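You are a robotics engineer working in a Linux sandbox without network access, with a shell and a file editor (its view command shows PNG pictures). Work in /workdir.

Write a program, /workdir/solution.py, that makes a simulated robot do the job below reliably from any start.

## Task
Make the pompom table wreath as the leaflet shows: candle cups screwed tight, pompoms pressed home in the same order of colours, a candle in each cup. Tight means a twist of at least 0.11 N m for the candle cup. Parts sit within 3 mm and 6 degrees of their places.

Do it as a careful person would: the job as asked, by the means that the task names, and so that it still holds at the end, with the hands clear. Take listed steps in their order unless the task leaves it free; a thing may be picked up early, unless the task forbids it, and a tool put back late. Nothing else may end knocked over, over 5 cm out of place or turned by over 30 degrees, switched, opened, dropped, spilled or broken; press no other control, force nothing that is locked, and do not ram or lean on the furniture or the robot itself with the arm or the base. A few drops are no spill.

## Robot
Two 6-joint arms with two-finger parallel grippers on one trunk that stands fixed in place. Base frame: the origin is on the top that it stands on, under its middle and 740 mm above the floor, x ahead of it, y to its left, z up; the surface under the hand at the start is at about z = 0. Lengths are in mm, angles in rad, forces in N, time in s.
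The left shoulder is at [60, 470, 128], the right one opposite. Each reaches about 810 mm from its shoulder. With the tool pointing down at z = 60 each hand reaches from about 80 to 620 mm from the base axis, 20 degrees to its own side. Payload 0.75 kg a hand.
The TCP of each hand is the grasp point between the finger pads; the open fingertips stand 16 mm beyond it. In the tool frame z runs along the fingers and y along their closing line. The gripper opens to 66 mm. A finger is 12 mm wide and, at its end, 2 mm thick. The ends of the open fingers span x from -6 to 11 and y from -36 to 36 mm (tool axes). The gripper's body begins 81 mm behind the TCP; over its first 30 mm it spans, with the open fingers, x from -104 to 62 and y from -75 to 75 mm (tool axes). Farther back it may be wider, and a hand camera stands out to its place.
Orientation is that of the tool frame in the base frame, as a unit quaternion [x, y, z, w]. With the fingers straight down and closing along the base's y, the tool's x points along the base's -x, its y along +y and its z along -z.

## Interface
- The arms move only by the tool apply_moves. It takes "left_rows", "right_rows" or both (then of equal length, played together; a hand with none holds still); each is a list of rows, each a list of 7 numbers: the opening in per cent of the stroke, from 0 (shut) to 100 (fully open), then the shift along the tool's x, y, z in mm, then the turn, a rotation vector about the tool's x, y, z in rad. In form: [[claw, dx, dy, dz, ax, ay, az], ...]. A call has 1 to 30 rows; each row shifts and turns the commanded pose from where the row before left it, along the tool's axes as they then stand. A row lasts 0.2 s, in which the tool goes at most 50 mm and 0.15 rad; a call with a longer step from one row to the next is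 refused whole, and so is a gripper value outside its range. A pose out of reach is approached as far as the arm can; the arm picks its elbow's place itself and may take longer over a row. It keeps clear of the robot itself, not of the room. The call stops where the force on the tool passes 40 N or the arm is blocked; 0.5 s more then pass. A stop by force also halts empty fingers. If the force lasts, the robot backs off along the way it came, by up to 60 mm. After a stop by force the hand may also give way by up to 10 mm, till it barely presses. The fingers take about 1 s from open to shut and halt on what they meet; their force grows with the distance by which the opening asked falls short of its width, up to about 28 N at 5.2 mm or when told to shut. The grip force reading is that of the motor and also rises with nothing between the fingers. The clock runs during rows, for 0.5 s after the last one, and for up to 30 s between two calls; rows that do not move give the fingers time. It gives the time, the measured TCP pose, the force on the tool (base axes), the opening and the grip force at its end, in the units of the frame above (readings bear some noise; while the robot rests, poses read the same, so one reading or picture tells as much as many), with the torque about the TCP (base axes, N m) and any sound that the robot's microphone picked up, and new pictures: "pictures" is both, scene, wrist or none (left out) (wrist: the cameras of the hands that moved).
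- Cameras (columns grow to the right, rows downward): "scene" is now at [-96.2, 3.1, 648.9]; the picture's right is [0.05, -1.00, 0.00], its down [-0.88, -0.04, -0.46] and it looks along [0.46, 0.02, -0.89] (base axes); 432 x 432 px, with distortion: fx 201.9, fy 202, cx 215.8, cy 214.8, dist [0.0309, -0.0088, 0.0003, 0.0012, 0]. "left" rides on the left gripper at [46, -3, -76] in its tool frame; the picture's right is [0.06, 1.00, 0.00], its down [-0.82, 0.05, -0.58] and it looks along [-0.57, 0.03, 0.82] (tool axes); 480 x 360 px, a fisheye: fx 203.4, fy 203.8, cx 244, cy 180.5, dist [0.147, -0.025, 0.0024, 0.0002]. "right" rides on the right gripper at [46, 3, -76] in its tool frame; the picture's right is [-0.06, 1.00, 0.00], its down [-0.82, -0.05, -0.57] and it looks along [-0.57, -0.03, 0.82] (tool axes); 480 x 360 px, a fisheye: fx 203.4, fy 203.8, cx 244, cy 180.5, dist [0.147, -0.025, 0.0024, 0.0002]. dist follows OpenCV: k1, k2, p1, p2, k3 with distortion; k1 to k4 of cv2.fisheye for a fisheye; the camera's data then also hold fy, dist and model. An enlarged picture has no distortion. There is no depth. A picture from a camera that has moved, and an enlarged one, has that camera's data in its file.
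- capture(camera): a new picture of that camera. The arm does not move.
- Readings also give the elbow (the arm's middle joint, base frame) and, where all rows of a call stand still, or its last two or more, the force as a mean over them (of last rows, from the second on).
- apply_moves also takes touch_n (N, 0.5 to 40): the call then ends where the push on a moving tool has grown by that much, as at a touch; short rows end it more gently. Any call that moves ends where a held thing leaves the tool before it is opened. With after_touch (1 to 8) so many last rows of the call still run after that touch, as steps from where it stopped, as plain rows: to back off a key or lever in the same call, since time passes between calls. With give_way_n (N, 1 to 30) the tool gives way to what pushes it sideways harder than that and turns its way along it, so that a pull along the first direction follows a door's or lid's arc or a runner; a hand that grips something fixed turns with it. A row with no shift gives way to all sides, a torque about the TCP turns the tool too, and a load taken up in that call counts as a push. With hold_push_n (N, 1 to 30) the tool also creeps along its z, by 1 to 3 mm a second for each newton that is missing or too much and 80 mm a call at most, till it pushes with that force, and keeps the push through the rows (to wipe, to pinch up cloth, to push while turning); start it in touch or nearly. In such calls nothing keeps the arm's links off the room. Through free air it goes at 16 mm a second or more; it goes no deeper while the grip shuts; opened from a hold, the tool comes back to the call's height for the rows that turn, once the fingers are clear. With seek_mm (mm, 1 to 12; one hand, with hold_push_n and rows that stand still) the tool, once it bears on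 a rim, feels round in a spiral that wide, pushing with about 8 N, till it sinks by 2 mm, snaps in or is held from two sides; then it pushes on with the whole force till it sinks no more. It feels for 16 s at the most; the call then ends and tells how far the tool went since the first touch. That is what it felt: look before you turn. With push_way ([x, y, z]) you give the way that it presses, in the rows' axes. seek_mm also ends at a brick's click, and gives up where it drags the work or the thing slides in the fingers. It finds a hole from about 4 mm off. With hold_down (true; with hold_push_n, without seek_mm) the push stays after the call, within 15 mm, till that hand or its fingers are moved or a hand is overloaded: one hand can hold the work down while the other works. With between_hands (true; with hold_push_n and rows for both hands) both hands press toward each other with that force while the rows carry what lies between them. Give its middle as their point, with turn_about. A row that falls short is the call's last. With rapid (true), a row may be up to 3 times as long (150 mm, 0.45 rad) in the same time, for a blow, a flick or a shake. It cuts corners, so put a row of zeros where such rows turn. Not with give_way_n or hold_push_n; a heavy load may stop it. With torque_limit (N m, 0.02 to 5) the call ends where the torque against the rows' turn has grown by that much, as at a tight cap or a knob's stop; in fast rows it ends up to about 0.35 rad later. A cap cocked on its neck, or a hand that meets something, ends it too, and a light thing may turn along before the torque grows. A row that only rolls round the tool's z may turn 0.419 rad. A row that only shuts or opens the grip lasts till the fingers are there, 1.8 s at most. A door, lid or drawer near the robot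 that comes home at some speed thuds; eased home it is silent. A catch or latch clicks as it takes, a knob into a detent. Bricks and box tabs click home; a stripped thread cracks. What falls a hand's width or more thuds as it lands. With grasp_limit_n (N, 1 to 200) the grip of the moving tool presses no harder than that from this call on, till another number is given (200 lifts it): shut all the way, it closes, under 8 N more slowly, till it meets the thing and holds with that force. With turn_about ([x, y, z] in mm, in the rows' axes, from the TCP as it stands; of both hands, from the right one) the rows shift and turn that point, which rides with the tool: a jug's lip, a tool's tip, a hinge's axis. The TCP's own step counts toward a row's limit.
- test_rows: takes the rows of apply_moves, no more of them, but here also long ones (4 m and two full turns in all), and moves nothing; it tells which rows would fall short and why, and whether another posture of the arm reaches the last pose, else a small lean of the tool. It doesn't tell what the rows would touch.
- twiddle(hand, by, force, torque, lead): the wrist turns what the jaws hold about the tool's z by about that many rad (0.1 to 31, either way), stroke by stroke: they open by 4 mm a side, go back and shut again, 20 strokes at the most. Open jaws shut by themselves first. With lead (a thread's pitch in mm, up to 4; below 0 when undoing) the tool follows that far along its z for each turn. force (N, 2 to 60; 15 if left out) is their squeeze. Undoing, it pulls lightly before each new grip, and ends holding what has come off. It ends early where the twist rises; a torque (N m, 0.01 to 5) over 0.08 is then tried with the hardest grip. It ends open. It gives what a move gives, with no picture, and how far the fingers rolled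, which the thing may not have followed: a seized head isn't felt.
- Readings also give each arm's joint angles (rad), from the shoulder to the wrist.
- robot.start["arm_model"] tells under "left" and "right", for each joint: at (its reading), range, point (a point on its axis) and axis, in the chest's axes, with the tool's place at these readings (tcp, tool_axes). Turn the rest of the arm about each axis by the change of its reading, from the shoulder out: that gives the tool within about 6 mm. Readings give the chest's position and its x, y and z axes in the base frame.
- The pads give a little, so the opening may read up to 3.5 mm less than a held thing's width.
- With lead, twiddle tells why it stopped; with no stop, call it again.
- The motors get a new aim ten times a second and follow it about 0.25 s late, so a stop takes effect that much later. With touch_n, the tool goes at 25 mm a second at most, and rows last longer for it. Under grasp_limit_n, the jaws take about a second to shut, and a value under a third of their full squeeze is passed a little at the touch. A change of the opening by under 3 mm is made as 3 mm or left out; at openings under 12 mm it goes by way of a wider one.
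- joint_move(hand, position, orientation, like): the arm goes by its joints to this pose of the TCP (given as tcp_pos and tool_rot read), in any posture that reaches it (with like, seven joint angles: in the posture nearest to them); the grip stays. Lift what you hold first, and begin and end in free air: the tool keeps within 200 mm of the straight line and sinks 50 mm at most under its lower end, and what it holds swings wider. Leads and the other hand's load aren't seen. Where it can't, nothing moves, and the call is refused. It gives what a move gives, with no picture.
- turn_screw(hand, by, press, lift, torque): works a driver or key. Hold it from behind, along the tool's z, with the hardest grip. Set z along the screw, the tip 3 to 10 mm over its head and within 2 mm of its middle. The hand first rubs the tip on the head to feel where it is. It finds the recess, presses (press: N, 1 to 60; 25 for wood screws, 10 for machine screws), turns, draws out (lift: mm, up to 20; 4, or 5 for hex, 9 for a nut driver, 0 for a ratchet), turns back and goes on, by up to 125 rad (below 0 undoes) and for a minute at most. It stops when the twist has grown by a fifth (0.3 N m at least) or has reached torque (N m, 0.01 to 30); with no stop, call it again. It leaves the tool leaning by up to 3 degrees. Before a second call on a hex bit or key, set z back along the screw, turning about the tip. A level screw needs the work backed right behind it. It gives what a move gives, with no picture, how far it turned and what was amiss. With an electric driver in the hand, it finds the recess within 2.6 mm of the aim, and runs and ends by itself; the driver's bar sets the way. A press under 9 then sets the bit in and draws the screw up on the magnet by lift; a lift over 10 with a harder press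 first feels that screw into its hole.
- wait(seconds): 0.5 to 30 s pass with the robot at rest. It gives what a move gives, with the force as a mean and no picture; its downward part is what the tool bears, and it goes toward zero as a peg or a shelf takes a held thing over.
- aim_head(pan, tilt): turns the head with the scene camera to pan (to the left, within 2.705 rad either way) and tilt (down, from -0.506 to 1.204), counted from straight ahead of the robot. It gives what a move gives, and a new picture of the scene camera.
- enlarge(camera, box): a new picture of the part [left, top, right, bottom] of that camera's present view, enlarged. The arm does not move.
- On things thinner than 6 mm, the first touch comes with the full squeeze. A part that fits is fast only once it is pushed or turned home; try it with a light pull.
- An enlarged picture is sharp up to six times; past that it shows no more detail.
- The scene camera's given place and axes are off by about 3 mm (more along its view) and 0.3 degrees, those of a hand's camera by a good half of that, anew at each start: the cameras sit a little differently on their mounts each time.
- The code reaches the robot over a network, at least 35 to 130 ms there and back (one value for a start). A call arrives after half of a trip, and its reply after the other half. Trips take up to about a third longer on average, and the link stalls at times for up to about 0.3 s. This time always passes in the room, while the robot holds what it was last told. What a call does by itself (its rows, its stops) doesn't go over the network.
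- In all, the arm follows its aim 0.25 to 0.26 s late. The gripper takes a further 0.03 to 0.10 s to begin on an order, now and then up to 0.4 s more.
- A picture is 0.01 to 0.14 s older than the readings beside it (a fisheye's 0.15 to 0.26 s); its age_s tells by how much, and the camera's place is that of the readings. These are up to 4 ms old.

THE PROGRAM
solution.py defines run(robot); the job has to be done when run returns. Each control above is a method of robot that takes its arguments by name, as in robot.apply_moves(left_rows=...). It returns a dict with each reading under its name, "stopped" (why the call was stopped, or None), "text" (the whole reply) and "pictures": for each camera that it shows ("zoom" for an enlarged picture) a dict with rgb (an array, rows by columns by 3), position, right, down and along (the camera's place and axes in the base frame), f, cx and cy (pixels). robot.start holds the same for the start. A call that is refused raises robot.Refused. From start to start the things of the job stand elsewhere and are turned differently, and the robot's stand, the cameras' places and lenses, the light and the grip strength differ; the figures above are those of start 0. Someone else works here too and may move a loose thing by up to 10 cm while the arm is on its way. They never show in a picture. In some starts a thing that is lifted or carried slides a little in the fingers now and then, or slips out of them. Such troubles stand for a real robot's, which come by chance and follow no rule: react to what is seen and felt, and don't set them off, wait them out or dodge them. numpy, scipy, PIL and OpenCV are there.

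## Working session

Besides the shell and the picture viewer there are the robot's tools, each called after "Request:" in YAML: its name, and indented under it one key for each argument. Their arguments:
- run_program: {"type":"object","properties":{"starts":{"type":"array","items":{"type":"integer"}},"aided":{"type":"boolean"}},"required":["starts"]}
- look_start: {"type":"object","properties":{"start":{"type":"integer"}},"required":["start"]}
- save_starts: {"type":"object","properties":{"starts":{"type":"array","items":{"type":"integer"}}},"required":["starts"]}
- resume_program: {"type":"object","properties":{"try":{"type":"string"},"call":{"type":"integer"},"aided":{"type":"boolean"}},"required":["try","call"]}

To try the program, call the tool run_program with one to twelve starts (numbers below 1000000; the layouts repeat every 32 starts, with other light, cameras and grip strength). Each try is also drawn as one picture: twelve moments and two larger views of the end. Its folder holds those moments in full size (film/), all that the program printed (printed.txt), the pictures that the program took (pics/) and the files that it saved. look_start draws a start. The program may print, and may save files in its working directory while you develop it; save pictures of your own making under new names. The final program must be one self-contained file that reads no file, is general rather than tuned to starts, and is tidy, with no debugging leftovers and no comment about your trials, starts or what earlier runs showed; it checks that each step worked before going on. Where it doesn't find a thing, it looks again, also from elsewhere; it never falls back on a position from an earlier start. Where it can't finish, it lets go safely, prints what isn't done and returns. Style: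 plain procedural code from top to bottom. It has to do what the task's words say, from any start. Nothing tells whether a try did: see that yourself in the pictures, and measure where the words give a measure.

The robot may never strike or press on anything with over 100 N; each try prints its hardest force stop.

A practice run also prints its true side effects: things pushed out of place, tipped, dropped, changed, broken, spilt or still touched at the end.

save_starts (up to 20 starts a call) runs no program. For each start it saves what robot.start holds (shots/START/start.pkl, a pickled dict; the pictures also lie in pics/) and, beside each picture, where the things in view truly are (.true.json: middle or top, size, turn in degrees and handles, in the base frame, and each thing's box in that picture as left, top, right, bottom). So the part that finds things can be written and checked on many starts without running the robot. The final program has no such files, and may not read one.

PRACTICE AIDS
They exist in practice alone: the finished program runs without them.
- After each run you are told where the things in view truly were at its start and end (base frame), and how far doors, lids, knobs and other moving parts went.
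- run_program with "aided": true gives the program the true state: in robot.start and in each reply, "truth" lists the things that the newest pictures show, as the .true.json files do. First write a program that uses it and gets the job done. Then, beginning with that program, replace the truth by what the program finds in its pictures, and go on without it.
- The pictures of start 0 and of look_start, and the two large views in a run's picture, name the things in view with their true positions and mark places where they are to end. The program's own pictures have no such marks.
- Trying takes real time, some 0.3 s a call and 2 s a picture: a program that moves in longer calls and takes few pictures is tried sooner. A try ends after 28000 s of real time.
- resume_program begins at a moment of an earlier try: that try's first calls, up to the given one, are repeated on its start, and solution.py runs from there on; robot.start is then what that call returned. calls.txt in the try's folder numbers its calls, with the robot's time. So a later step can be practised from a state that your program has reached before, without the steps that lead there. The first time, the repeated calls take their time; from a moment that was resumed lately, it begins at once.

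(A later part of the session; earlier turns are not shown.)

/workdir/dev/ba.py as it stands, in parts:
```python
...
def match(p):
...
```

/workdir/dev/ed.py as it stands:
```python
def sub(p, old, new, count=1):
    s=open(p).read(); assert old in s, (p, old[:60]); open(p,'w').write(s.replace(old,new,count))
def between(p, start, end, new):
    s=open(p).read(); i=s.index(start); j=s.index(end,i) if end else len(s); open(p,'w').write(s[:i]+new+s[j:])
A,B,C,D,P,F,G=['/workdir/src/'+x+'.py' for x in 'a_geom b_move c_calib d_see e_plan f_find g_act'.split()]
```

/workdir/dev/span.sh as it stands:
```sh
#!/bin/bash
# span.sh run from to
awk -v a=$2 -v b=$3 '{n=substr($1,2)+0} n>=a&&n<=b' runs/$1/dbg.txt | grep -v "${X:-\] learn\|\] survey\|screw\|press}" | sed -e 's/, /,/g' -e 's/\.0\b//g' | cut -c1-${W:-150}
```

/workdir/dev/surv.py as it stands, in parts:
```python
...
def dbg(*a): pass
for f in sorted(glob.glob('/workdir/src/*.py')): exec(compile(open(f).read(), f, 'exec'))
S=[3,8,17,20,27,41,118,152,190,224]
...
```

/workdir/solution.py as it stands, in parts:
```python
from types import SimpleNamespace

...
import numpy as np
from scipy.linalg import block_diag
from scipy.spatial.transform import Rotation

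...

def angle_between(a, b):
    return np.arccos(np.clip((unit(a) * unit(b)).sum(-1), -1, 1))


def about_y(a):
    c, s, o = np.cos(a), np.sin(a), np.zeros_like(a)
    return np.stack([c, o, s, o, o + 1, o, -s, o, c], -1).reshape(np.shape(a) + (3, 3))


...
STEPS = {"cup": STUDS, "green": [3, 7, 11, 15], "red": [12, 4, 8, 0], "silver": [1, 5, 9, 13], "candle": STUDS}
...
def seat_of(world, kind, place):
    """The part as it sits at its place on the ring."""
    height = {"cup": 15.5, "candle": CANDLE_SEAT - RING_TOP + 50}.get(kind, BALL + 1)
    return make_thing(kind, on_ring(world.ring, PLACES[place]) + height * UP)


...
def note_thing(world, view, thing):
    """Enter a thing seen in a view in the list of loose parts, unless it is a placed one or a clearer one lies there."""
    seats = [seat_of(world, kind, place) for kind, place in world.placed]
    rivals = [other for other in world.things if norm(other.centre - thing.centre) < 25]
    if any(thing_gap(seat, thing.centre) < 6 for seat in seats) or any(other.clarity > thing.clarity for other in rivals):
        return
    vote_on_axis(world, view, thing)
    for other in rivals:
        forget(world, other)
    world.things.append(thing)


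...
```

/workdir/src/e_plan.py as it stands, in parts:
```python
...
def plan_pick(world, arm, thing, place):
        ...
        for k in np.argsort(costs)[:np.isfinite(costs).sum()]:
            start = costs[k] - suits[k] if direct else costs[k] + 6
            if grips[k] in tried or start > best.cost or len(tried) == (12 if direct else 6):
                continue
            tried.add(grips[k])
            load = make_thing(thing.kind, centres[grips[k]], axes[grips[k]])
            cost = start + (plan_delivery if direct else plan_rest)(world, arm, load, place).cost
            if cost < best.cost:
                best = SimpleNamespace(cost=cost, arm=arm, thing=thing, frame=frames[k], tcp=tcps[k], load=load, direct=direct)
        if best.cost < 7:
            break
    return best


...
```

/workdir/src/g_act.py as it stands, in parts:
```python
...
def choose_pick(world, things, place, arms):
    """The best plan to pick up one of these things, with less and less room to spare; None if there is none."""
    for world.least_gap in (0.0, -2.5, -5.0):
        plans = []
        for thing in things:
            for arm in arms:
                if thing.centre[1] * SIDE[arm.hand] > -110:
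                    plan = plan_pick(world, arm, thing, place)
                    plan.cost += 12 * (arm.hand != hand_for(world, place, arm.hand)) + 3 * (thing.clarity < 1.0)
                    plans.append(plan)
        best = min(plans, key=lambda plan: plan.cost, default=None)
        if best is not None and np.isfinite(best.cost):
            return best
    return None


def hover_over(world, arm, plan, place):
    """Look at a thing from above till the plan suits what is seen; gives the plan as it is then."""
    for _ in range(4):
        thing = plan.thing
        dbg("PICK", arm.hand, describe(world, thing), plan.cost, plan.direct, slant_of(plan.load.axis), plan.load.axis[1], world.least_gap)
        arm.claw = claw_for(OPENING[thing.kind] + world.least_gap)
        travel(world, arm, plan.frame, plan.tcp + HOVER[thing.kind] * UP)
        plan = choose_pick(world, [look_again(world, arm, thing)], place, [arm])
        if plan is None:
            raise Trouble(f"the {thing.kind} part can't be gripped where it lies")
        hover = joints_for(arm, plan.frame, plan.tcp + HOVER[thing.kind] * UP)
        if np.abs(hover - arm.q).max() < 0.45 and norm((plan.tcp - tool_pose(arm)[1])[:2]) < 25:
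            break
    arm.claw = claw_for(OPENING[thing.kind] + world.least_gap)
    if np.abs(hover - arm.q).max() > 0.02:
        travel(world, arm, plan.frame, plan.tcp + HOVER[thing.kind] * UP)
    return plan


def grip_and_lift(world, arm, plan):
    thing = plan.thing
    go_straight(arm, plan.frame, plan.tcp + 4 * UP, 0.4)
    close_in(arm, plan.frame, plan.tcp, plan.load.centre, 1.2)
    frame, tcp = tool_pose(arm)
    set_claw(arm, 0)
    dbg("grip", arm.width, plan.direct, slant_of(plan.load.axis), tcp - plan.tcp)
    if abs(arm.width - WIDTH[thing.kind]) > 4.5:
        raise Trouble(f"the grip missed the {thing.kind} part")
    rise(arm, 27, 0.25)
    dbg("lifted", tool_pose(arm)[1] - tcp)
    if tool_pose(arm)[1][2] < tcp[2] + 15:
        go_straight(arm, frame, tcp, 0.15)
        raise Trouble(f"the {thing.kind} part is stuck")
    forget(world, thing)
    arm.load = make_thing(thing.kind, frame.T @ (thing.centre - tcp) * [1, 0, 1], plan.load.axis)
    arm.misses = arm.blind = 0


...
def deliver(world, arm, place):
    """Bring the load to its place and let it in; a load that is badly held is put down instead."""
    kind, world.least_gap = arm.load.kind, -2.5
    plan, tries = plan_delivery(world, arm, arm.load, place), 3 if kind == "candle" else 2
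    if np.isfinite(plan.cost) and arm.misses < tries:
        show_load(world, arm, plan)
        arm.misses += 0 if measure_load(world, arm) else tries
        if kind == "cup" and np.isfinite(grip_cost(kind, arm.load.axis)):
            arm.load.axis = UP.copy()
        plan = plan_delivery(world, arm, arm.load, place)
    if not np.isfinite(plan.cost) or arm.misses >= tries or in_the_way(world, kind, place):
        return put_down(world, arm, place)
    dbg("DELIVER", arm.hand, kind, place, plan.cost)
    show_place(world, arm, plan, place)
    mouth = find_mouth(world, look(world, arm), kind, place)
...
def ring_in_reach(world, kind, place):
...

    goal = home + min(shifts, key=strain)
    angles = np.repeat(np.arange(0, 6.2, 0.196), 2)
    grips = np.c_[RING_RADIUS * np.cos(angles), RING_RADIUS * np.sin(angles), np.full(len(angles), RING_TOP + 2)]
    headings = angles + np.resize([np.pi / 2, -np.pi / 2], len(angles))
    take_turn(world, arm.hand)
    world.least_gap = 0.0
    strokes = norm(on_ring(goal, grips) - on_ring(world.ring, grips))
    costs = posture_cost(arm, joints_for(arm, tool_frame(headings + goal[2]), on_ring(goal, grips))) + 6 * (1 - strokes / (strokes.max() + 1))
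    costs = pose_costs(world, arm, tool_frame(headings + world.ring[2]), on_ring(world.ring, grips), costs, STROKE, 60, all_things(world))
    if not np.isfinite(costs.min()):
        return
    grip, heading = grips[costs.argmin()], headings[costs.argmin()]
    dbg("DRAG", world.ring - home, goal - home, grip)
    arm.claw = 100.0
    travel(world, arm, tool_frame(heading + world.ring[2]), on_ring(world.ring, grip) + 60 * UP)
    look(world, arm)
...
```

Request:
run_program:
  starts: [85,71,76,80,82,117]
  aided: true

```text
start 85: the program ran to its end; ended at 1438 s after 883 calls; force stops 0; side effects: none; picture: runs/022_start85/film.png
truly, at the start (base frame, mm): battery candle middle [294.0, 385.0, 72.0], turned -90.0 degrees; battery candle middle [394.0, 385.0, 72.0], turned -90.0 degrees; battery candle middle [294.0, -345.0, 72.0], turned -90.0 degrees; battery candle middle [394.0, -345.0, 72.0], turned -90.0 degrees; candle cup middle [486.0, 373.0, 25.0], turned -88.0 degrees; candle cup middle [504.0, 225.0, 25.0], turned -90.0 degrees; candle cup middle [476.0, -194.0, 25.0], turned -25.0 degrees; candle cup middle [500.0, -363.0, 25.0], turned 114.0 degrees; wreath pompom middle [217.0, 282.0, 30.0], turned -152.0 degrees; wreath pompom middle [269.0, -260.0, 42.0], turned -90.0 degrees; wreath pompom middle [269.0, 225.0, 42.0], turned -90.0 degrees; wreath pompom middle [344.0, -185.0, 42.0], turned -90.0 degrees; wreath pompom middle [419.0, 225.0, 42.0], turned -90.0 degrees; wreath pompom middle [409.0, -403.0, 30.0], turned 141.0 degrees; wreath pompom middle [459.0, 434.0, 30.0], turned -140.0 degrees; wreath pompom middle [269.0, -185.0, 42.0], turned -90.0 degrees
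truly, at the end (base frame, mm): battery candle middle [465.0, 106.0, 105.0], turned -126.0 degrees; battery candle middle [298.0, 105.0, 105.0], turned -137.0 degrees; battery candle middle [299.0, -62.0, 105.0], turned -50.0 degrees; battery candle middle [466.0, -61.0, 105.0], turned -91.0 degrees; candle cup middle [298.0, 104.0, 47.0], turned -130.0 degrees; candle cup middle [465.0, 106.0, 47.0], turned -167.0 degrees; candle cup middle [466.0, -61.0, 47.0], turned -9.0 degrees; candle cup middle [299.0, -62.0, 47.0], turned 169.0 degrees; wreath pompom middle [426.0, 131.0, 46.0], turned 103.0 degrees; wreath pompom middle [491.0, -23.0, 46.0], turned -14.0 degrees; wreath pompom middle [272.0, 66.0, 46.0], turned 171.0 degrees; wreath pompom middle [338.0, -88.0, 46.0], turned -87.0 degrees; wreath pompom middle [381.0, 140.0, 46.0], turned -108.0 degrees; wreath pompom middle [264.0, 21.0, 46.0], turned 91.0 degrees; wreath pompom middle [500.0, 23.0, 46.0], turned 65.0 degrees; wreath pompom middle [383.0, -96.0, 46.0], turned -54.0 degrees
The wreath is done.
20

start 71: the program ran to its end; ended at 1408 s after 853 calls; force stops 0; side effects: none; picture: runs/022_start71/film.png
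truly, at the start (base frame, mm): battery candle middle [294.0, 385.0, 72.0], turned -90.0 degrees; battery candle middle [394.0, 385.0, 72.0], turned -90.0 degrees; battery candle middle [294.0, -345.0, 72.0], turned -90.0 degrees; battery candle middle [394.0, -345.0, 72.0], turned -90.0 degrees; candle cup middle [476.0, 281.0, 25.0], turned 83.0 degrees; candle cup middle [504.0, 225.0, 25.0], turned -90.0 degrees; candle cup middle [497.0, -173.0, 25.0], turned 139.0 degrees; wreath pompom middle [501.0, 386.0, 30.0], turned 11.0 degrees; wreath pompom middle [269.0, -260.0, 42.0], turned -90.0 degrees; wreath pompom middle [174.0, 195.0, 18.0], turned -166.0 degrees; wreath pompom middle [344.0, -185.0, 42.0], turned -90.0 degrees; wreath pompom middle [419.0, 225.0, 42.0], turned -90.0 degrees; wreath pompom middle [480.0, -271.0, 30.0], turned 105.0 degrees; wreath pompom middle [409.0, 457.0, 30.0], turned -53.0 degrees; wreath pompom middle [221.0, -196.0, 30.0], turned 47.0 degrees; wreath pompom middle [344.0, 225.0, 42.0], turned -90.0 degrees
truly, at the end (base frame, mm): battery candle middle [466.0, 105.0, 105.0], turned -53.0 degrees; battery candle middle [299.0, 110.0, 105.0], turned -136.0 degrees; battery candle middle [294.0, -57.0, 105.0], turned -47.0 degrees; battery candle middle [461.0, -62.0, 105.0], turned -77.0 degrees; candle cup middle [466.0, 105.0, 47.0], turned 80.0 degrees; candle cup middle [299.0, 110.0, 47.0], turned 124.0 degrees; candle cup middle [461.0, -62.0, 47.0], turned 146.0 degrees; candle cup middle [294.0, -57.0, 47.0], turned 165.0 degrees; wreath pompom middle [272.0, 72.0, 46.0], turned -10.0 degrees; wreath pompom middle [488.0, -24.0, 46.0], turned -14.0 degrees; wreath pompom middle [428.0, 132.0, 46.0],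 turned 118.0 degrees; wreath pompom middle [332.0, -84.0, 46.0], turned -90.0 degrees; wreath pompom middle [262.0, 27.0, 46.0], turned 147.0 degrees; wreath pompom middle [376.0, -94.0, 46.0], turned -73.0 degrees; wreath pompom middle [383.0, 142.0, 46.0], turned 165.0 degrees; wreath pompom middle [498.0, 20.0, 46.0], turned 175.0 degrees
The wreath is done.
20

start 76: the program ran to its end; ended at 1496 s after 917 calls; force stops 0; side effects: wreath candle2 is still touched; picture: runs/022_start76/film.png
truly, at the start (base frame, mm): battery candle middle [294.0, 435.0, 72.0], turned -90.0 degrees; battery candle middle [394.0, 435.0, 72.0], turned -90.0 degrees; battery candle middle [294.0, -295.0, 72.0], turned -90.0 degrees; battery candle middle [394.0, -295.0, 72.0], turned -90.0 degrees; candle cup middle [364.0, 506.0, 25.0], turned -172.0 degrees; candle cup middle [504.0, 275.0, 25.0], turned -90.0 degrees; candle cup middle [496.0, -120.0, 25.0], turned -180.0 degrees; candle cup middle [516.0, -272.0, 25.0], turned 130.0 degrees; wreath pompom middle [456.0, 434.0, 30.0], turned 102.0 degrees; wreath pompom middle [344.0, -359.0, 30.0], turned -145.0 degrees; wreath pompom middle [228.0, 286.0, 30.0], turned -121.0 degrees; wreath pompom middle [344.0, -135.0, 42.0], turned -90.0 degrees; wreath pompom middle [419.0, 275.0, 42.0], turned -90.0 degrees; wreath pompom middle [456.0, -341.0, 30.0], turned 62.0 degrees; wreath pompom middle [232.0, 415.0, 30.0], turned -62.0 degrees; wreath pompom middle [269.0, -135.0, 42.0], turned -90.0 degrees
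truly, at the end (base frame, mm): battery candle middle [462.0, 125.0, 105.0], turned -69.0 degrees; battery candle middle [297.0, 149.0, 105.0], turned -143.0 degrees; battery candle middle [438.0, -45.0, 124.0], turned -76.0 degrees; battery candle middle [273.0, -16.0, 105.0], turned -60.0 degrees; candle cup middle [297.0, 149.0, 47.0], turned 112.0 degrees; candle cup middle [462.0, 124.0, 47.0], turned -98.0 degrees; candle cup middle [438.0, -41.0, 47.0], turned -159.0 degrees; candle cup middle [273.0, -17.0, 47.0], turned 145.0 degrees; wreath pompom middle [428.0, 155.0, 46.0], turned 87.0 degrees; wreath pompom middle [469.0, -7.0, 46.0], turned -151.0 degrees; wreath pompom middle [266.0, 114.0, 46.0], turned 75.0 degrees; wreath pompom middle [307.0, -47.0, 46.0], turned 82.0 degrees; wreath pompom middle [384.0, 171.0, 46.0], turned -16.0 degrees; wreath pompom middle [250.0, 71.0, 46.0], turned -172.0 degrees; wreath pompom middle [484.0, 37.0, 46.0], turned 148.0 degrees; wreath pompom middle [350.0, -63.0, 46.0], turned -60.0 degrees
^^^^^^^^^^^^^^^^^^^^^
TimeoutError: cap

19

start 80: the program ran to its end; ended at 1358 s after 796 calls; force stops 0; side effects: none; picture: runs/022_start80/film.png
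truly, at the start (base frame, mm): battery candle middle [294.0, 385.0, 72.0], turned -90.0 degrees; battery candle middle [394.0, 385.0, 72.0], turned -90.0 degrees; battery candle middle [294.0, -345.0, 72.0], turned -90.0 degrees; battery candle middle [394.0, -345.0, 72.0], turned -90.0 degrees; candle cup middle [488.0, 339.0, 25.0], turned -12.0 degrees; candle cup middle [485.0, 195.0, 25.0], turned -180.0 degrees; candle cup middle [484.0, -180.0, 25.0], turned 122.0 degrees; candle cup middle [540.0, -256.0, 25.0], turned 61.0 degrees; wreath pompom middle [221.0, 419.0, 30.0], turned 56.0 degrees; wreath pompom middle [269.0, -260.0, 42.0], turned -90.0 degrees; wreath pompom middle [246.0, 212.0, 42.0], turned 120.0 degrees; wreath pompom middle [344.0, -185.0, 42.0], turned -90.0 degrees; wreath pompom middle [419.0, 225.0, 42.0], turned -90.0 degrees; wreath pompom middle [330.0, -401.0, 30.0], turned 80.0 degrees; wreath pompom middle [308.0, 450.0, 30.0], turned -65.0 degrees; wreath pompom middle [214.0, -161.0, 30.0], turned 117.0 degrees
truly, at the end (base frame, mm): battery candle middle [463.0, 100.0, 105.0], turned -121.0 degrees; battery candle middle [296.0, 101.0, 105.0], turned -136.0 degrees; battery candle middle [295.0, -66.0, 105.0], turned -56.0 degrees; battery candle middle [462.0, -67.0, 105.0], turned -76.0 degrees; candle cup middle [296.0, 101.0, 47.0], turned -58.0 degrees; candle cup middle [463.0, 100.0, 47.0], turned -180.0 degrees; candle cup middle [462.0, -67.0, 47.0], turned 99.0 degrees; candle cup middle [295.0, -66.0, 47.0], turned 2.0 degrees; wreath pompom middle [270.0, 63.0, 46.0], turned 59.0 degrees; wreath pompom middle [488.0, -29.0, 46.0], turned -40.0 degrees; wreath pompom middle [425.0, 125.0, 46.0], turned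 117.0 degrees; wreath pompom middle [333.0, -92.0, 46.0], turned -71.0 degrees; wreath pompom middle [261.0, 18.0, 46.0], turned 153.0 degrees; wreath pompom middle [497.0, 16.0, 46.0], turned -113.0 degrees; wreath pompom middle [380.0, 135.0, 46.0], turned 166.0 degrees; wreath pompom middle [378.0, -101.0, 46.0], turned -81.0 degrees
The wreath is done.
20

start 82: the program ran to its end; ended at 1308 s after 823 calls; force stops 0; side effects: none; picture: runs/022_start82/film.png
truly, at the start (base frame, mm): battery candle middle [294.0, 385.0, 72.0], turned -90.0 degrees; battery candle middle [394.0, 385.0, 72.0], turned -90.0 degrees; battery candle middle [294.0, -345.0, 72.0], turned -90.0 degrees; battery candle middle [394.0, -345.0, 72.0], turned -90.0 degrees; candle cup middle [533.0, 298.0, 25.0], turned 93.0 degrees; candle cup middle [482.0, 226.0, 25.0], turned 123.0 degrees; candle cup middle [522.0, -190.0, 25.0], turned 103.0 degrees; candle cup middle [530.0, -367.0, 25.0], turned -126.0 degrees; wreath pompom middle [237.0, 380.0, 30.0], turned -86.0 degrees; wreath pompom middle [428.0, -391.0, 30.0], turned -53.0 degrees; wreath pompom middle [269.0, 225.0, 42.0], turned -90.0 degrees; wreath pompom middle [344.0, -185.0, 42.0], turned -90.0 degrees; wreath pompom middle [419.0, 225.0, 42.0], turned -90.0 degrees; wreath pompom middle [419.0, -260.0, 42.0], turned -90.0 degrees; wreath pompom middle [419.0, 300.0, 42.0], turned -90.0 degrees; wreath pompom middle [269.0, -185.0, 42.0], turned -90.0 degrees
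truly, at the end (base frame, mm): battery candle middle [463.0, 104.0, 105.0], turned -127.0 degrees; battery candle middle [296.0, 103.0, 105.0], turned -137.0 degrees; battery candle middle [297.0, -64.0, 105.0], turned -52.0 degrees; battery candle middle [464.0, -63.0, 105.0], turned -80.0 degrees; candle cup middle [296.0, 102.0, 47.0], turned -144.0 degrees; candle cup middle [463.0, 104.0, 47.0], turned 107.0 degrees; candle cup middle [464.0, -63.0, 47.0], turned 147.0 degrees; candle cup middle [297.0, -65.0, 47.0], turned -81.0 degrees; wreath pompom middle [270.0, 64.0, 46.0], turned 73.0 degrees; wreath pompom middle [336.0, -90.0, 46.0], turned 130.0 degrees; wreath pompom middle [424.0, 129.0, 46.0], turned -9.0 degrees; wreath pompom middle [489.0, -25.0, 46.0], turned -24.0 degrees; wreath pompom middle [379.0, 138.0, 46.0], turned -25.0 degrees; wreath pompom middle [262.0, 19.0, 46.0], turned 74.0 degrees; wreath pompom middle [498.0, 21.0, 46.0], turned -179.0 degrees; wreath pompom middle [381.0, -98.0, 46.0], turned 166.0 degrees
The wreath is done.
20

start 117: the program ran to its end; ended at 1492 s after 889 calls; force stops 0; side effects: none; picture: runs/022_start117/film.png
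truly, at the start (base frame, mm): battery candle middle [294.0, 385.0, 72.0], turned -90.0 degrees; battery candle middle [394.0, 385.0, 72.0], turned -90.0 degrees; battery candle middle [294.0, -345.0, 72.0], turned -90.0 degrees; battery candle middle [394.0, -345.0, 72.0], turned -90.0 degrees; candle cup middle [486.0, 373.0, 25.0], turned -88.0 degrees; candle cup middle [504.0, 225.0, 25.0], turned -90.0 degrees; candle cup middle [476.0, -194.0, 25.0], turned -25.0 degrees; candle cup middle [500.0, -363.0, 25.0], turned 114.0 degrees; wreath pompom middle [217.0, 282.0, 30.0], turned -152.0 degrees; wreath pompom middle [269.0, -260.0, 42.0], turned -90.0 degrees; wreath pompom middle [269.0, 225.0, 42.0], turned -90.0 degrees; wreath pompom middle [344.0, -185.0, 42.0], turned -90.0 degrees; wreath pompom middle [419.0, 225.0, 42.0], turned -90.0 degrees; wreath pompom middle [409.0, -403.0, 30.0], turned 141.0 degrees; wreath pompom middle [459.0, 434.0, 30.0], turned -140.0 degrees; wreath pompom middle [269.0, -185.0, 42.0], turned -90.0 degrees
truly, at the end (base frame, mm): battery candle middle [465.0, 104.0, 105.0], turned -128.0 degrees; battery candle middle [298.0, 104.0, 105.0], turned -137.0 degrees; battery candle middle [298.0, -63.0, 105.0], turned -46.0 degrees; battery candle middle [465.0, -63.0, 105.0], turned -80.0 degrees; candle cup middle [465.0, 104.0, 47.0], turned -99.0 degrees; candle cup middle [298.0, 104.0, 47.0], turned -127.0 degrees; candle cup middle [465.0, -63.0, 47.0], turned -18.0 degrees; candle cup middle [298.0, -63.0, 47.0], turned 144.0 degrees; wreath pompom middle [427.0, 130.0, 46.0], turned 153.0 degrees; wreath pompom middle [490.0, -25.0, 46.0], turned -15.0 degrees; wreath pompom middle [272.0, 66.0, 46.0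], turned 162.0 degrees; wreath pompom middle [336.0, -88.0, 46.0], turned -85.0 degrees; wreath pompom middle [381.0, 139.0, 46.0], turned -108.0 degrees; wreath pompom middle [499.0, 21.0, 46.0], turned 106.0 degrees; wreath pompom middle [263.0, 21.0, 46.0], turned 28.0 degrees; wreath pompom middle [381.0, -97.0, 46.0], turned -57.0 degrees
The wreath is done.
20
```

```bash
cd /workdir && ls runs | tail -8 && grep "TROUBLE\|GIVE\|STRUCK\|DRAG\|real time" runs/022_*/dbg.txt | cut -c1-170 | head -50
```

```text
021_start63
021_start73
022_start117
022_start71
022_start76
022_start80
022_start82
022_start85
runs/022_start117/dbg.txt:[513] TROUBLE the red part isn't where it was seen
runs/022_start117/dbg.txt:[717] TROUBLE the silver part isn't where it was seen
runs/022_start117/dbg.txt:[889] real time 4484.932 20
runs/022_start71/dbg.txt:[70] TROUBLE the arm finds no way to a pose
runs/022_start71/dbg.txt:[853] real time 3964.106 20
runs/022_start76/dbg.txt:[230] DRAG [-1.45, -0.8, 0.0] [-12.0, -16.0, -0.2] [44.16, -109.42, 33.0]
runs/022_start76/dbg.txt:[416] TROUBLE the green part didn't go home
runs/022_start76/dbg.txt:    play_aims(arm, friction_aims(arm, points + np.outer(forces, GIVE * downward)))
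runs/022_start76/dbg.txt:[917] real time 4513.548 19
runs/022_start80/dbg.txt:[288] TROUBLE the green part isn't where it was seen
runs/022_start80/dbg.txt:[796] real time 3953.131 20
runs/022_start82/dbg.txt:[82] TROUBLE the place for the cup part isn't where it was
runs/022_start82/dbg.txt:[823] real time 3690.365 20
runs/022_start85/dbg.txt:[184] TROUBLE stopped in row 1 (right hand): the held thing left the tool; the commanded pose is now the measured one
runs/022_start85/dbg.txt:[557] TROUBLE the cup part isn't where it was seen
runs/022_start85/dbg.txt:[614] TROUBLE the silver part didn't go home
runs/022_start85/dbg.txt:[883] real time 4342.215 20
```

```bash
cd /workdir && X='PICK|TROUBLE|survey|refine|FASTENED|DELIVER|REST|stands' W=260 dev/span.sh 022_start85 520 640 | cut -c1-330 | head -40; echo; X='PICK|TROUBLE|survey|refine|FASTENED|DELIVER|REST|stands' W=260 dev/span.sh 022_start85 30 110 | cut -c1-330 | head -20
```

```text
[520] learn left 2 2 0.168 0.189 pre 1.207 ring [379.07,19.54,0.14]
[521] refine 1 red(61.7,420.3,30.4 T89/-81 c2) TRUE(63,412,31 T90/-80)
[521] PICK left red(61.7,420.3,30.4 T89/-81 c2) 1.891 True 40 0.199 0
[524] learn left 4 4 0.072 0.194 pre 2.043 ring [379.07,19.54,0.14]
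[525] refine 1 red(61.4,420.2,30.4 T89/-81 c2) TRUE(63,412,31 T90/-80)
[527] close [-0.25,-0.37,-0.32] [0.51,-2.3,-0.15,-2.48,-2.74,0.89]
[528] grip 40.1 True 40 [0.25,0.37,0.34]
[529] lifted [-1.6,-0.7,26.55]
[532] load red 1 [2.41,0,3.43] [4.02,0.11,2.49]
[532]   axis 1 40 0.199 39.18 0.184
[532] DELIVER left red 0 0.658
[532] sight [0,0,0,0] 1 0
[535] learn left 3 2 0.034 0.048 pre 1.796 ring [379.85,19.54,0.13]
[535] mouth [0.01,0.01,-0] red(116.1,1.6,91.1 c0) TRUE(115,1,83 T1/155) [-0.32,0.72]
[537] close [-1.32,-0.27,-0.91] [-1.5,-1.67,1.34,2,-3.64,-6.3]
[538] close [1.1,-1.05,3.32] [-0.38,3.9,1.72,-1.51,2.8,3.72]
[539] close [-1.41,0.8,-0.04] [0.33,1.8,-2.3,0.33,-5.42,-1.26]
[540] feel [-0.74,0.35,-0.56] [0,0,4.4]
[542] close [1.53,-0.46,-0.98] [-0.42,-2.41,0.77,1.2,7.36,1.12]
[543] close [-1.92,0.94,-2.76] [0.13,0.57,-9.35,-3.57,0.64,5]
[544] close [0.21,-0.25,0.75] [0.16,-0.23,2.57,-0.12,-1.49,-2.23]
[545] feel [-0.1,1.96,-6.02] [2.1,-2.3,3.3]
[546] in [0.54,0.6,-13.75] [0,0,0]
[550] learn left 1 1 0.008 0.008 pre 1.886 ring [379.49,19.59,0.02]
[550] stands 1 [0.55,-0.07,1.47] False TRUE(117,1,47 T0/155)
[552] close [0.25,0.45,0.6] [0.41,3.21,-4.26,1.11,3.28,-7.06]
[553] press [-0.14,0.87,-0.78] [-2.9,2,12.7] True
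[553] press [-0.14,0.87,-0.78] [-2.9,2,12.7] True
[554] FASTENED red 0 True 896.1
[554] PICK left cup(106.5,65.9,46.4 T90/-37 c1.4) 10.858 False 64 0 0
[557] learn left 4 4 0.153 0.261 pre 0.998 ring [379.33,18.61,0.22]
[557] TROUBLE the cup part isn't where it was seen
[572] ring match 14.929 [379.64,18.8,0] [379.33,18.61,0]
[572] survey [0,0,0,0,0] can(-90,365,59 c3) can(10,365,59 c3) can(-90,-365,59 c3) can(10,-365,59 c3) sil(-86.7,-403.7,49.2 T55/-136 c1.8) sil(-40.3,205.7,50.6 c2) sil(-160.6,384.1,31.6 T83/-29 c1.8) sil(35.2,-205.4,50.4 c2)
[572] PICK left sil(-40.3,205.7,50.6 c2) 0.177 True 32 0 0
[575] learn left 4 4 0.089 0.271 pre 1.364 ring [379.58,18.74,0.11]
[576] refine 0.999 sil(-39.5,205.5,50.3 c2) 
[578] close [0.99,0.73,0.19] [1.22,-1.86,2.2,3.17,-4.58,-3.16]
[579] close [-0.11,0.47,0.78] [0.89,3.11,-0.64,-2.66,-1.22,0.91]
[580] grip 40.5 True 32 [0.1,-0.48,-0.78]

[32] learn right 6 6 0.108 0.147 pre 1.615 ring [380.08,17.76,-0.26]
[35] learn right 10 10 0.12 0.269 pre 1.271 ring [381.09,17.46,-0.03]
[35] calib right [-0.13,0.74,-0.19,-1.11,2.85,0.26] [-0.61,0.82,-0.37] [4.74,-0.77,-0.05]
[39] learn left 11 11 0.139 0.396 pre 5.728 ring [380.94,17.49,0]
[42] learn left 11 11 0.164 0.314 pre 3.018 ring [380.98,17.72,-0.03]
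[45] learn left 11 10 0.144 0.313 pre 1.961 ring [380.96,17.84,-0.04]
[48] learn left 7 7 0.081 0.237 pre 1.423 ring [380.93,17.81,-0.04]
[51] learn left 11 10 0.13 0.259 pre 1.435 ring [380.99,17.67,-0.02]
[51] calib left [-0,0.28,-0.4,0.22,0.56,2.46] [-1.25,-0.02,1.86] [-2.43,-1.47,-0.76]
[52] PICK left gre(-166.5,270.7,30.4 T99/-97 c1.8) 8.748 False 104 -0.605 0
[55] learn left 4 4 0.173 0.217 pre 1.813 ring [381.04,17.72,-0.02]
[56] refine 0.875 gre(-166.3,270.9,30.3 T99/-97 c1.8) TRUE(-167,262,30 T90/-62)
[58] close [1.26,0.37,0.16] [2.39,0.85,-1,6.05,3.06,-6.04]
[59] close [-0.04,-0.28,1.08] [-0.98,2.04,2.89,-1.38,-5.77,2.37]
[60] grip 40.1 False 104 [0.03,0.29,-1.08]
[61] lifted [-0.9,1.89,28.39]
[62] REST 1.358 gre(-255.9,232.6,22 T68/106 c0)
[67] PICK left cup(120,204.9,24 c2.5) 1.2 True 0 0 0
[67] way -10.628
[71] learn left 2 2 0.086 0.101 pre 1.181 ring [381.02,17.68,-0.03]
```

```bash
cd /workdir && X='PICK|TROUBLE|survey|refine|FASTENED|DELIVER|REST|stands|press' W=200 dev/span.sh 022_start76 380 470 | cut -c1-250 | head -30; echo;  X='PICK|TROUBLE|survey|refine|FASTENED|DELIVER|REST|stands' W=200 dev/span.sh 022_start117 490 540 | cut -c1-250 | head -20
```

```text
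[382] learn left 4 4 0.086 0.116 pre 1.802 ring [367.33,50.99,-9.79]
[382] stands 1 [-0.17,-1.52,-0.65] False TRUE(-115,48,47 T0/164)
[384] close [-0.49,0.15,-0.43] [-0.23,0.42,-2.42,-1.44,1.43,-0.58]
[385] press [0,0.62,-0.92] [0.8,-1.5,12.8] True
[385] press [0,0.62,-0.92] [0.8,-1.5,12.8] True
[386] FASTENED green 7 True 629.8
[387] PICK right gre(-39.7,-205.5,49.7 c2) 0.17 True 32 0 0
[390] learn right 3 3 0.098 0.123 pre 1.115 ring [367.01,50.94,-9.81]
[391] refine 1 gre(-40.2,-204.5,49.2 c2) TRUE(-40,-205,42 T0/0)
[393] close [1.1,-0.96,0.69] [2.69,2.26,-0.49,2.01,0.82,-7.81]
[394] close [0.21,0.09,-0.22] [0.9,-0.99,-0.23,-3.58,0.49,6.39]
[395] grip 40.6 True 32 [-0.21,-0.08,0.22]
[396] lifted [-0.6,-0.74,27.07]
[399] load green 1 [2.56,-0,3.22] [2.02,0.21,3.06]
[399]   axis 1 32 0 29.24 -0.009
[399] DELIVER right green 11 0.776
[399] sight [0,0,0,0] 1 0
[402] learn right 4 4 0.148 0.417 pre 1.298 ring [366.79,51.11,-9.71]
[402] mouth [-0,-0.13,-0] gre(-76.3,-115,92.1 c0) TRUE(-76,-116,85 T1/-4) [0.05,-0.87]
[404] close [0.36,-1.58,-0.35] [3.4,1.56,-3.56,-1.78,-0.41,-6.42]
[405] close [0.24,-0.03,0.72] [0.15,2.12,-1.12,-0.14,1.19,4.34]
[406] feel [-1.34,-0.02,-0.96] [-0.4,0.6,5.7]
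[407] in [-2.23,2.36,-2.2] [0,0,0]
[408] in [-4.4,1.96,-4.13] [-0.11,-0,0]
[409] in [-5.15,3.68,-4.2] [0.11,0,0]
[410] in [-4.63,1.63,-4.7] [-0,0.08,0]
[411] in [-1.8,2.97,-7.31] [0,-0.08,0]
[412] in [-1.83,2.7,-7.37] [0,-0.08,0]
[416] learn right 4 4 0.221 0.367 pre 1.698 ring [367.02,51.54,-9.68]
[416] stands 1 [-8.13,8.53,8.88] False TRUE(-83,-112,57 T32/-6)

[490] load red 0.887 [2.83,0,3.92] [3.86,0.21,3.84]
[490]   axis 0.887 40 0.199 39.184 0.184
[490] DELIVER left red 8 0.921
[490] sight [0,0,20,0.17] 1 0.528
[493] learn left 3 3 0.271 0.308 pre 0.714 ring [388.19,22.04,-0.31]
[493] mouth [0.08,-0.16,0] red(-118.4,-5.3,112 T10/66 c0) TRUE(-118,-3,105 T11/116) [0.18,0.76]
[496] close [0.52,1.3,1.45] [2.1,6.13,-4.58,1.06,0.83,-3.02]
[497] close [-1.4,-0.57,-1.85] [-4.26,-3.78,1.08,3.03,1.85,-5.19]
[498] close [0.32,0.38,0.35] [1.05,1.28,-0.9,0.12,-0.88,5.34]
[499] feel [-0.42,0.06,-2.07] [0.9,-2.2,6.3]
[500] in [0.24,-0.43,-6.19] [0,0,0]
[501] in [0.28,-0.23,-11.34] [0,0,0]
[505] learn left 1 1 0.038 0.038 pre 0.461 ring [387.97,22.86,-0.27]
[505] stands 0.825 [-0.05,-2.06,-0.75] False TRUE(-120,1,47 T0/118)
[507] close [0.88,0.39,1.18] [4.24,-0.42,4.26,-4.49,-7.61,0.75]
[508] press [0.13,1.84,-1.38] [-0.5,-0.6,11.7] True
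[508] press [0.13,1.84,-1.38] [-0.5,-0.6,11.7] True
[509] FASTENED red 8 True 850.2
[510] PICK right red(31.7,-419.7,30.2 T68/-137 c1.8) 7.289 False 80 0.389 0
[513] learn right 2 2 0.542 0.934 pre 6.399 ring [387.97,22.86,-0.27]
```

```bash
cd /workdir && cat > /tmp/e2.py <<'EOF'
exec(open('dev/ed.py').read())
between(A, 'def angle_between(a, b):', 'def about_y(a):', '')
sub(F, '''    """Enter a thing seen in a view in the list of loose parts, unless it is a placed one or a clearer one lies there."""
    seats = [seat_of(world, kind, place) for kind, place in world.placed]
''', '''    """Enter a thing seen in a view in the list of loose parts, unless it is a placed one or a clearer one lies there."""
    if all((thing.kind, place) in world.done for place in STEPS[thing.kind]):
        return
    seats = [seat_of(world, kind, place) for kind, place in world.placed]
''')
EOF
python /tmp/e2.py; grep -n "angle_between" src/*.py dev/logwrap.py | head
cat > dev/mkfinal.py <<'EOF'
"""Build the final solution.py from src/*.py without the development hooks."""
import glob, re, ast, sys
text = "".join(open(p).read() for p in sorted(glob.glob('/workdir/src/*.py')))
lines = [l for l in text.split("\n") if not re.match(r"\s*(dbg\(|keep\(|if dev_give_up)", l)]
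text = "\n".join(lines)
def sub(old, new):
    global text
    assert text.count(old) == 1, (text.count(old), old)
    text = text.replace(old, new)
exec(open('/workdir/dev/final_subs.py').read())
text = open('/workdir/dev/head.txt').read() + text.rstrip("\n") + "\n"
tree = ast.parse(text)
out = sys.argv[1] if len(sys.argv) > 1 else '/workdir/solution.py'
open(out, 'w').write(text)
# unused names
names = [n.id for n in ast.walk(tree) if isinstance(n, ast.Name) and isinstance(n.ctx, ast.Load)]
for node in tree.body:
    targets = [node.name] if isinstance(node, (ast.FunctionDef, ast.ClassDef)) else [n.id for t in getattr(node, 'targets', []) for n in ast.walk(t) if isinstance(n, ast.Name)]
    for t in targets:
        if t not in names and t != 'run': print('unused global', t)
import builtins
glob_names = {n.name for n in tree.body if isinstance(n, (ast.FunctionDef, ast.ClassDef))} | {n.id for b in tree.body if isinstance(b, ast.Assign) for t in b.targets for n in ast.walk(t) if isinstance(n, ast.Name)} | {'np', 'cv2', 'block_diag', 'Rotation', 'SimpleNamespace'} | set(dir(builtins))
for f in tree.body:
    if isinstance(f, ast.FunctionDef):
        loads = {n.id for n in ast.walk(f) if isinstance(n, ast.Name) and isinstance(n.ctx, ast.Load)}
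        stores = {n.id for n in ast.walk(f) if isinstance(n, ast.Name) and isinstance(n.ctx, ast.Store)} | {a.arg for a in ast.walk(f) if isinstance(a, ast.arg)} | {n.name for n in ast.walk(f) if isinstance(n, (ast.FunctionDef, ast.ExceptHandler)) and n is not f and n.name}
        for s in stores - loads - {'_'}: print('unused local', f.name, s)
        for s in loads - stores - glob_names: print('UNDEFINED', f.name, s)
attrs_set = {k.arg for n in ast.walk(tree) if isinstance(n, ast.Call) and getattr(n.func, 'id', '') == 'SimpleNamespace' for k in n.keywords} | {n.attr for n in ast.walk(tree) if isinstance(n, ast.Attribute) and isinstance(n.ctx, ast.Store)}
attrs_got = {n.attr for n in ast.walk(tree) if isinstance(n, ast.Attribute) and isinstance(n.ctx, ast.Load)}
print('attrs never read', attrs_set - attrs_got)
L = text.split("\n")
print(len(L), 'lines; longer than 120:', sum(len(l) > 120 for l in L), 'max', max(map(len, L)))
EOF
: > dev/final_subs.py; : > dev/head.txt; python dev/mkfinal.py /tmp/final.py; awk 'length>120{print FILENAME":"FNR": "length}' /tmp/final.py | wc -l; awk 'length>130{print FNR": "length}' /tmp/final.py | tr '\n' ' '
```

```text
unused local posture_cost arm
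unused local hand_for world
unused local measure_load world
attrs never read {'direct'}
2037 lines; longer than 120: 45 max 142
45
917: 131 1062: 140 1416: 134 1417: 131 1748: 132 1835: 137 1907: 142 1908: 138 
```

```bash
cd /workdir && sed -i 's/posture_cost(arm, /posture_cost(/g; s/hand_for(world, /hand_for(/g; s/measure_load(world, arm)/measure_load(arm)/g' src/*.py && sed -i 's/, load=load, direct=direct)/, load=load)/; s/plan.cost, plan.direct, /plan.cost, /; s/arm.width, plan.direct, /arm.width, /' src/*.py && python dev/mkfinal.py /tmp/final.py && grep -n '.\{121,\}' src/*.py | grep -v "dbg(" | cut -c5-220
```

```text
attrs never read set()
2037 lines; longer than 120: 43 max 140
b_move.py:191:    """Come down to a pose from just above it, each joint the same way every time, till a point of the tool lands well."""
c_calib.py:17:CLUTTER = [((297, 351), (101, 139), 72), ((326, 320), (72, 90), 125), ((0, 900), (600, 210), 250), ((0, -900), (600, 210), 250)]
c_calib.py:135:        both, spread, misses = fit_errors(predict, np.r_[world.ring, arm.error], block_diag(world.ring_spread, arm.spread),
c_calib.py:215:    world.scene_error, _, misses = fit_errors(lambda e: project(scene_view(world, close, e), points), np.zeros(6), spread,
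d_see.py:11:CLOSE_SHAPES = dict(SHAPES, green=(22.05, 0.0, 0.0), red=(22.1, 0.0, 0.0), silver=(22.55, 0.0, 0.0), candle=(11.18, -50.0, 50.0))
d_see.py:27:    return SimpleNamespace(kind=kind, centre=np.array(centre, float), axis=np.array(axis, float), votes=votes, clarity=0.0)
d_see.py:157:    """Outline points of a shape with their normals, the gaps to the edges seen, their strengths and which are in view."""
d_see.py:211:    for points in (np.concatenate([rim - 0.25 * radius * across, middle + 0.4 * reach], 1), rim + (2 + 0.1 * radius) * across):
d_see.py:213:        means.append((sample(image, project(view, points)) * seen).sum(1) / np.maximum(seen.sum(1), 0.5 * seen.shape[1]))
d_see.py:222:    heights = [np.where(gap <= radius, top + np.sqrt(np.maximum(radius ** 2 - gap ** 2, 0)), radius) for gap, top in gaps]
d_see.py:236:    points, normals, gaps, strength, _ = find_edges(view, *edge_layers(view, "cup", centre, axis)[0], centre, axis, 2.0, -99)
d_see.py:297:        odds = thing.votes - 0.7 * np.clip(ground_under(world, tips) - tips[:, 2], 0, 6) - ramp(DIRECTIONS[:, 2], 0.1, 0.7)
d_see.py:320:    centre, axis, share = fit_outline(view, layers, thing.centre, thing.axis, np.diag([8, 8, 0.1 if level else 0.8]), swing, floor)
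d_see.py:327:    body = (candle.centre + np.arange(-16, 9, 4)[:, None, None] * UP + np.array([-5, 0, 5])[:, None] * side).reshape(-1, 3)
d_see.py:329:    here, bare = [sample(logs, project(view, points)) for points in (body[in_sight(view, body)], circle_points(wood, UP, 12, 12))]
d_see.py:374:        centres = centres[on_table(world, centres + axis * SHAPES[kind][1]) & on_table(world, centres - axis * SHAPES[kind][1])]
d_see.py:398:    edges += [outline(view, (12.5, -70, 30), thing.centre, thing.axis) for thing in all_things(world) if thing.kind == "candle"]
e_plan.py:27:        stations = {"cup": [(0, 22)], "candle": [(t, 13) for t in range(-64, 45, 13)]}.get(load.kind, [(0, 22), (34, 4)])
e_plan.py:44:    return gap_from([norm(points - thing.centre - along[..., None] * thing.axis) - radius - 1, low - flame - along, along - high])
e_plan.py:54:                 for (x, y), half, top in blocks if (np.add((x, y), half) > low[:2]).all() and (np.subtract((x, y), half) < high[:2]).all()]
e_plan.py:205:        costs = pose_costs(world, arm, frames, tcps, costs, OPENING[thing.kind] + min(world.least_gap, 0), HOVER[thing.kind],
e_plan.py:231:        path = np.concatenate([np.linspace(a, b, int(np.abs(b - a).max() / 0.04) + 2) for a, b in zip(corners, corners[1:])])
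f_find.py:5:FAR_PATCHES = [(-295, y, 0) for y in range(-400, 401, 200)] + [(300, -310, 0), (300, -510, 0), (-420, 200, 0), (-420, -200, 0)]
f_find.py:34:    """Enter a thing seen in a view in the list of loose parts, unless it is a placed one or a clearer one lies there."""
f_find.py:39:    if any(thing_gap(seat, thing.centre) < 6 for seat in seats) or any(other.clarity > thing.clarity for other in rivals):
f_find.py:143:    sides = sorted(SIDE, key=lambda hand: sum(thing.kind == kind and thing.centre[1] * SIDE[hand] > 0 for thing in all_things(world)))
f_find.py:144:    spots = [(70, 400), (-90, 440), (-200, 280), (-40, 240), (120, 200), (-20, 40), (-290, 120), (40, 540), (280, 340), (280, 520)]
f_find.py:195:    fitted, share = max(fits, key=lambda fit: fit[1] + (len(fits) > 1 and 0.15 * band_sign(view, fit[0].centre, fit[0].axis)))
f_find.py:246:    seen = in_sight(dict(arm.lens, eye=arm.mount, frame=arm.mount_frame, tool=(np.eye(3), np.zeros(3), arm.width)), local)
f_find.py:255:    costs = costs + 20 * ramp(hand_gap(world, frames, tcps, hand_balls(arm.width, load), all_things(world)), 8, 0) * moves.any(1)
f_find.py:274:        _, axis, peg_share = fit_outline(view, edge_layers(view, "peg", centre, axis), centre, axis, [], 0.1 * np.eye(3),
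g_act.py:84:    return [thing for thing in world.things if thing_gap(thing, seat.centre) < 33 and len(failures_at(world, thing)) < 3]
g_act.py:156:    push_along(arm, frame, end, [spot + z * UP for z in (2, 0.5, -1, -1, -1, -1)], force * np.array([0, 0, 0.15, 0.45, 0.75, 1]))
g_act.py:161:    """Push the load's end on into a mouth, rocked by one swing after the other while it sticks; tells whether it is in."""
g_act.py:198:    """Set a candle on its cup, swing it round its foot while it sticks and push it down; tells whether it is at the bottom."""
g_act.py:206:            push_along(arm, turn((0.08 if depth < 7 else 0.025) * swings) @ frame, end_of(arm.load), spots, np.full(len(angles), 5))
g_act.py:297:    centre, _, share = fit_outline(view, edge_layers(view, kind, seat.centre, seat.axis), seat.centre, seat.axis, np.diag([8, 8, 3]), [])
g_act.py:310:    push_along(arm, frame, tip, top + np.outer([7, 4, 2, 0, 0, 0, 0, 0], UP) + np.outer([1, 1, 1, 0.6, 0.2, 0, 0, 0], lean),
g_act.py:358:    shifts = [np.array([x, y, a]) for x in range(-24, 1, 4) for y in range(-24, 25, 4) for a in np.arange(-0.2, 0.21, 0.05)]
g_act.py:372:    costs = posture_cost(joints_for(arm, tool_frame(headings + goal[2]), on_ring(goal, grips))) + 6 * (1 - strokes / (strokes.max() + 1))
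g_act.py:373:    costs = pose_costs(world, arm, tool_frame(headings + world.ring[2]), on_ring(world.ring, grips), costs, STROKE, 60, all_things(world))
g_act.py:384:    follow(arm, joints_for(arm, tool_frame(heading + rings[:, 2]), np.array([on_ring(ring, grip) for ring in rings])), 0.12)
g_act.py:498:                            placed={}, done=set(), failures=[], sweeps=0, least_gap=0.0, ready=False, upset=False, trouble="")
```

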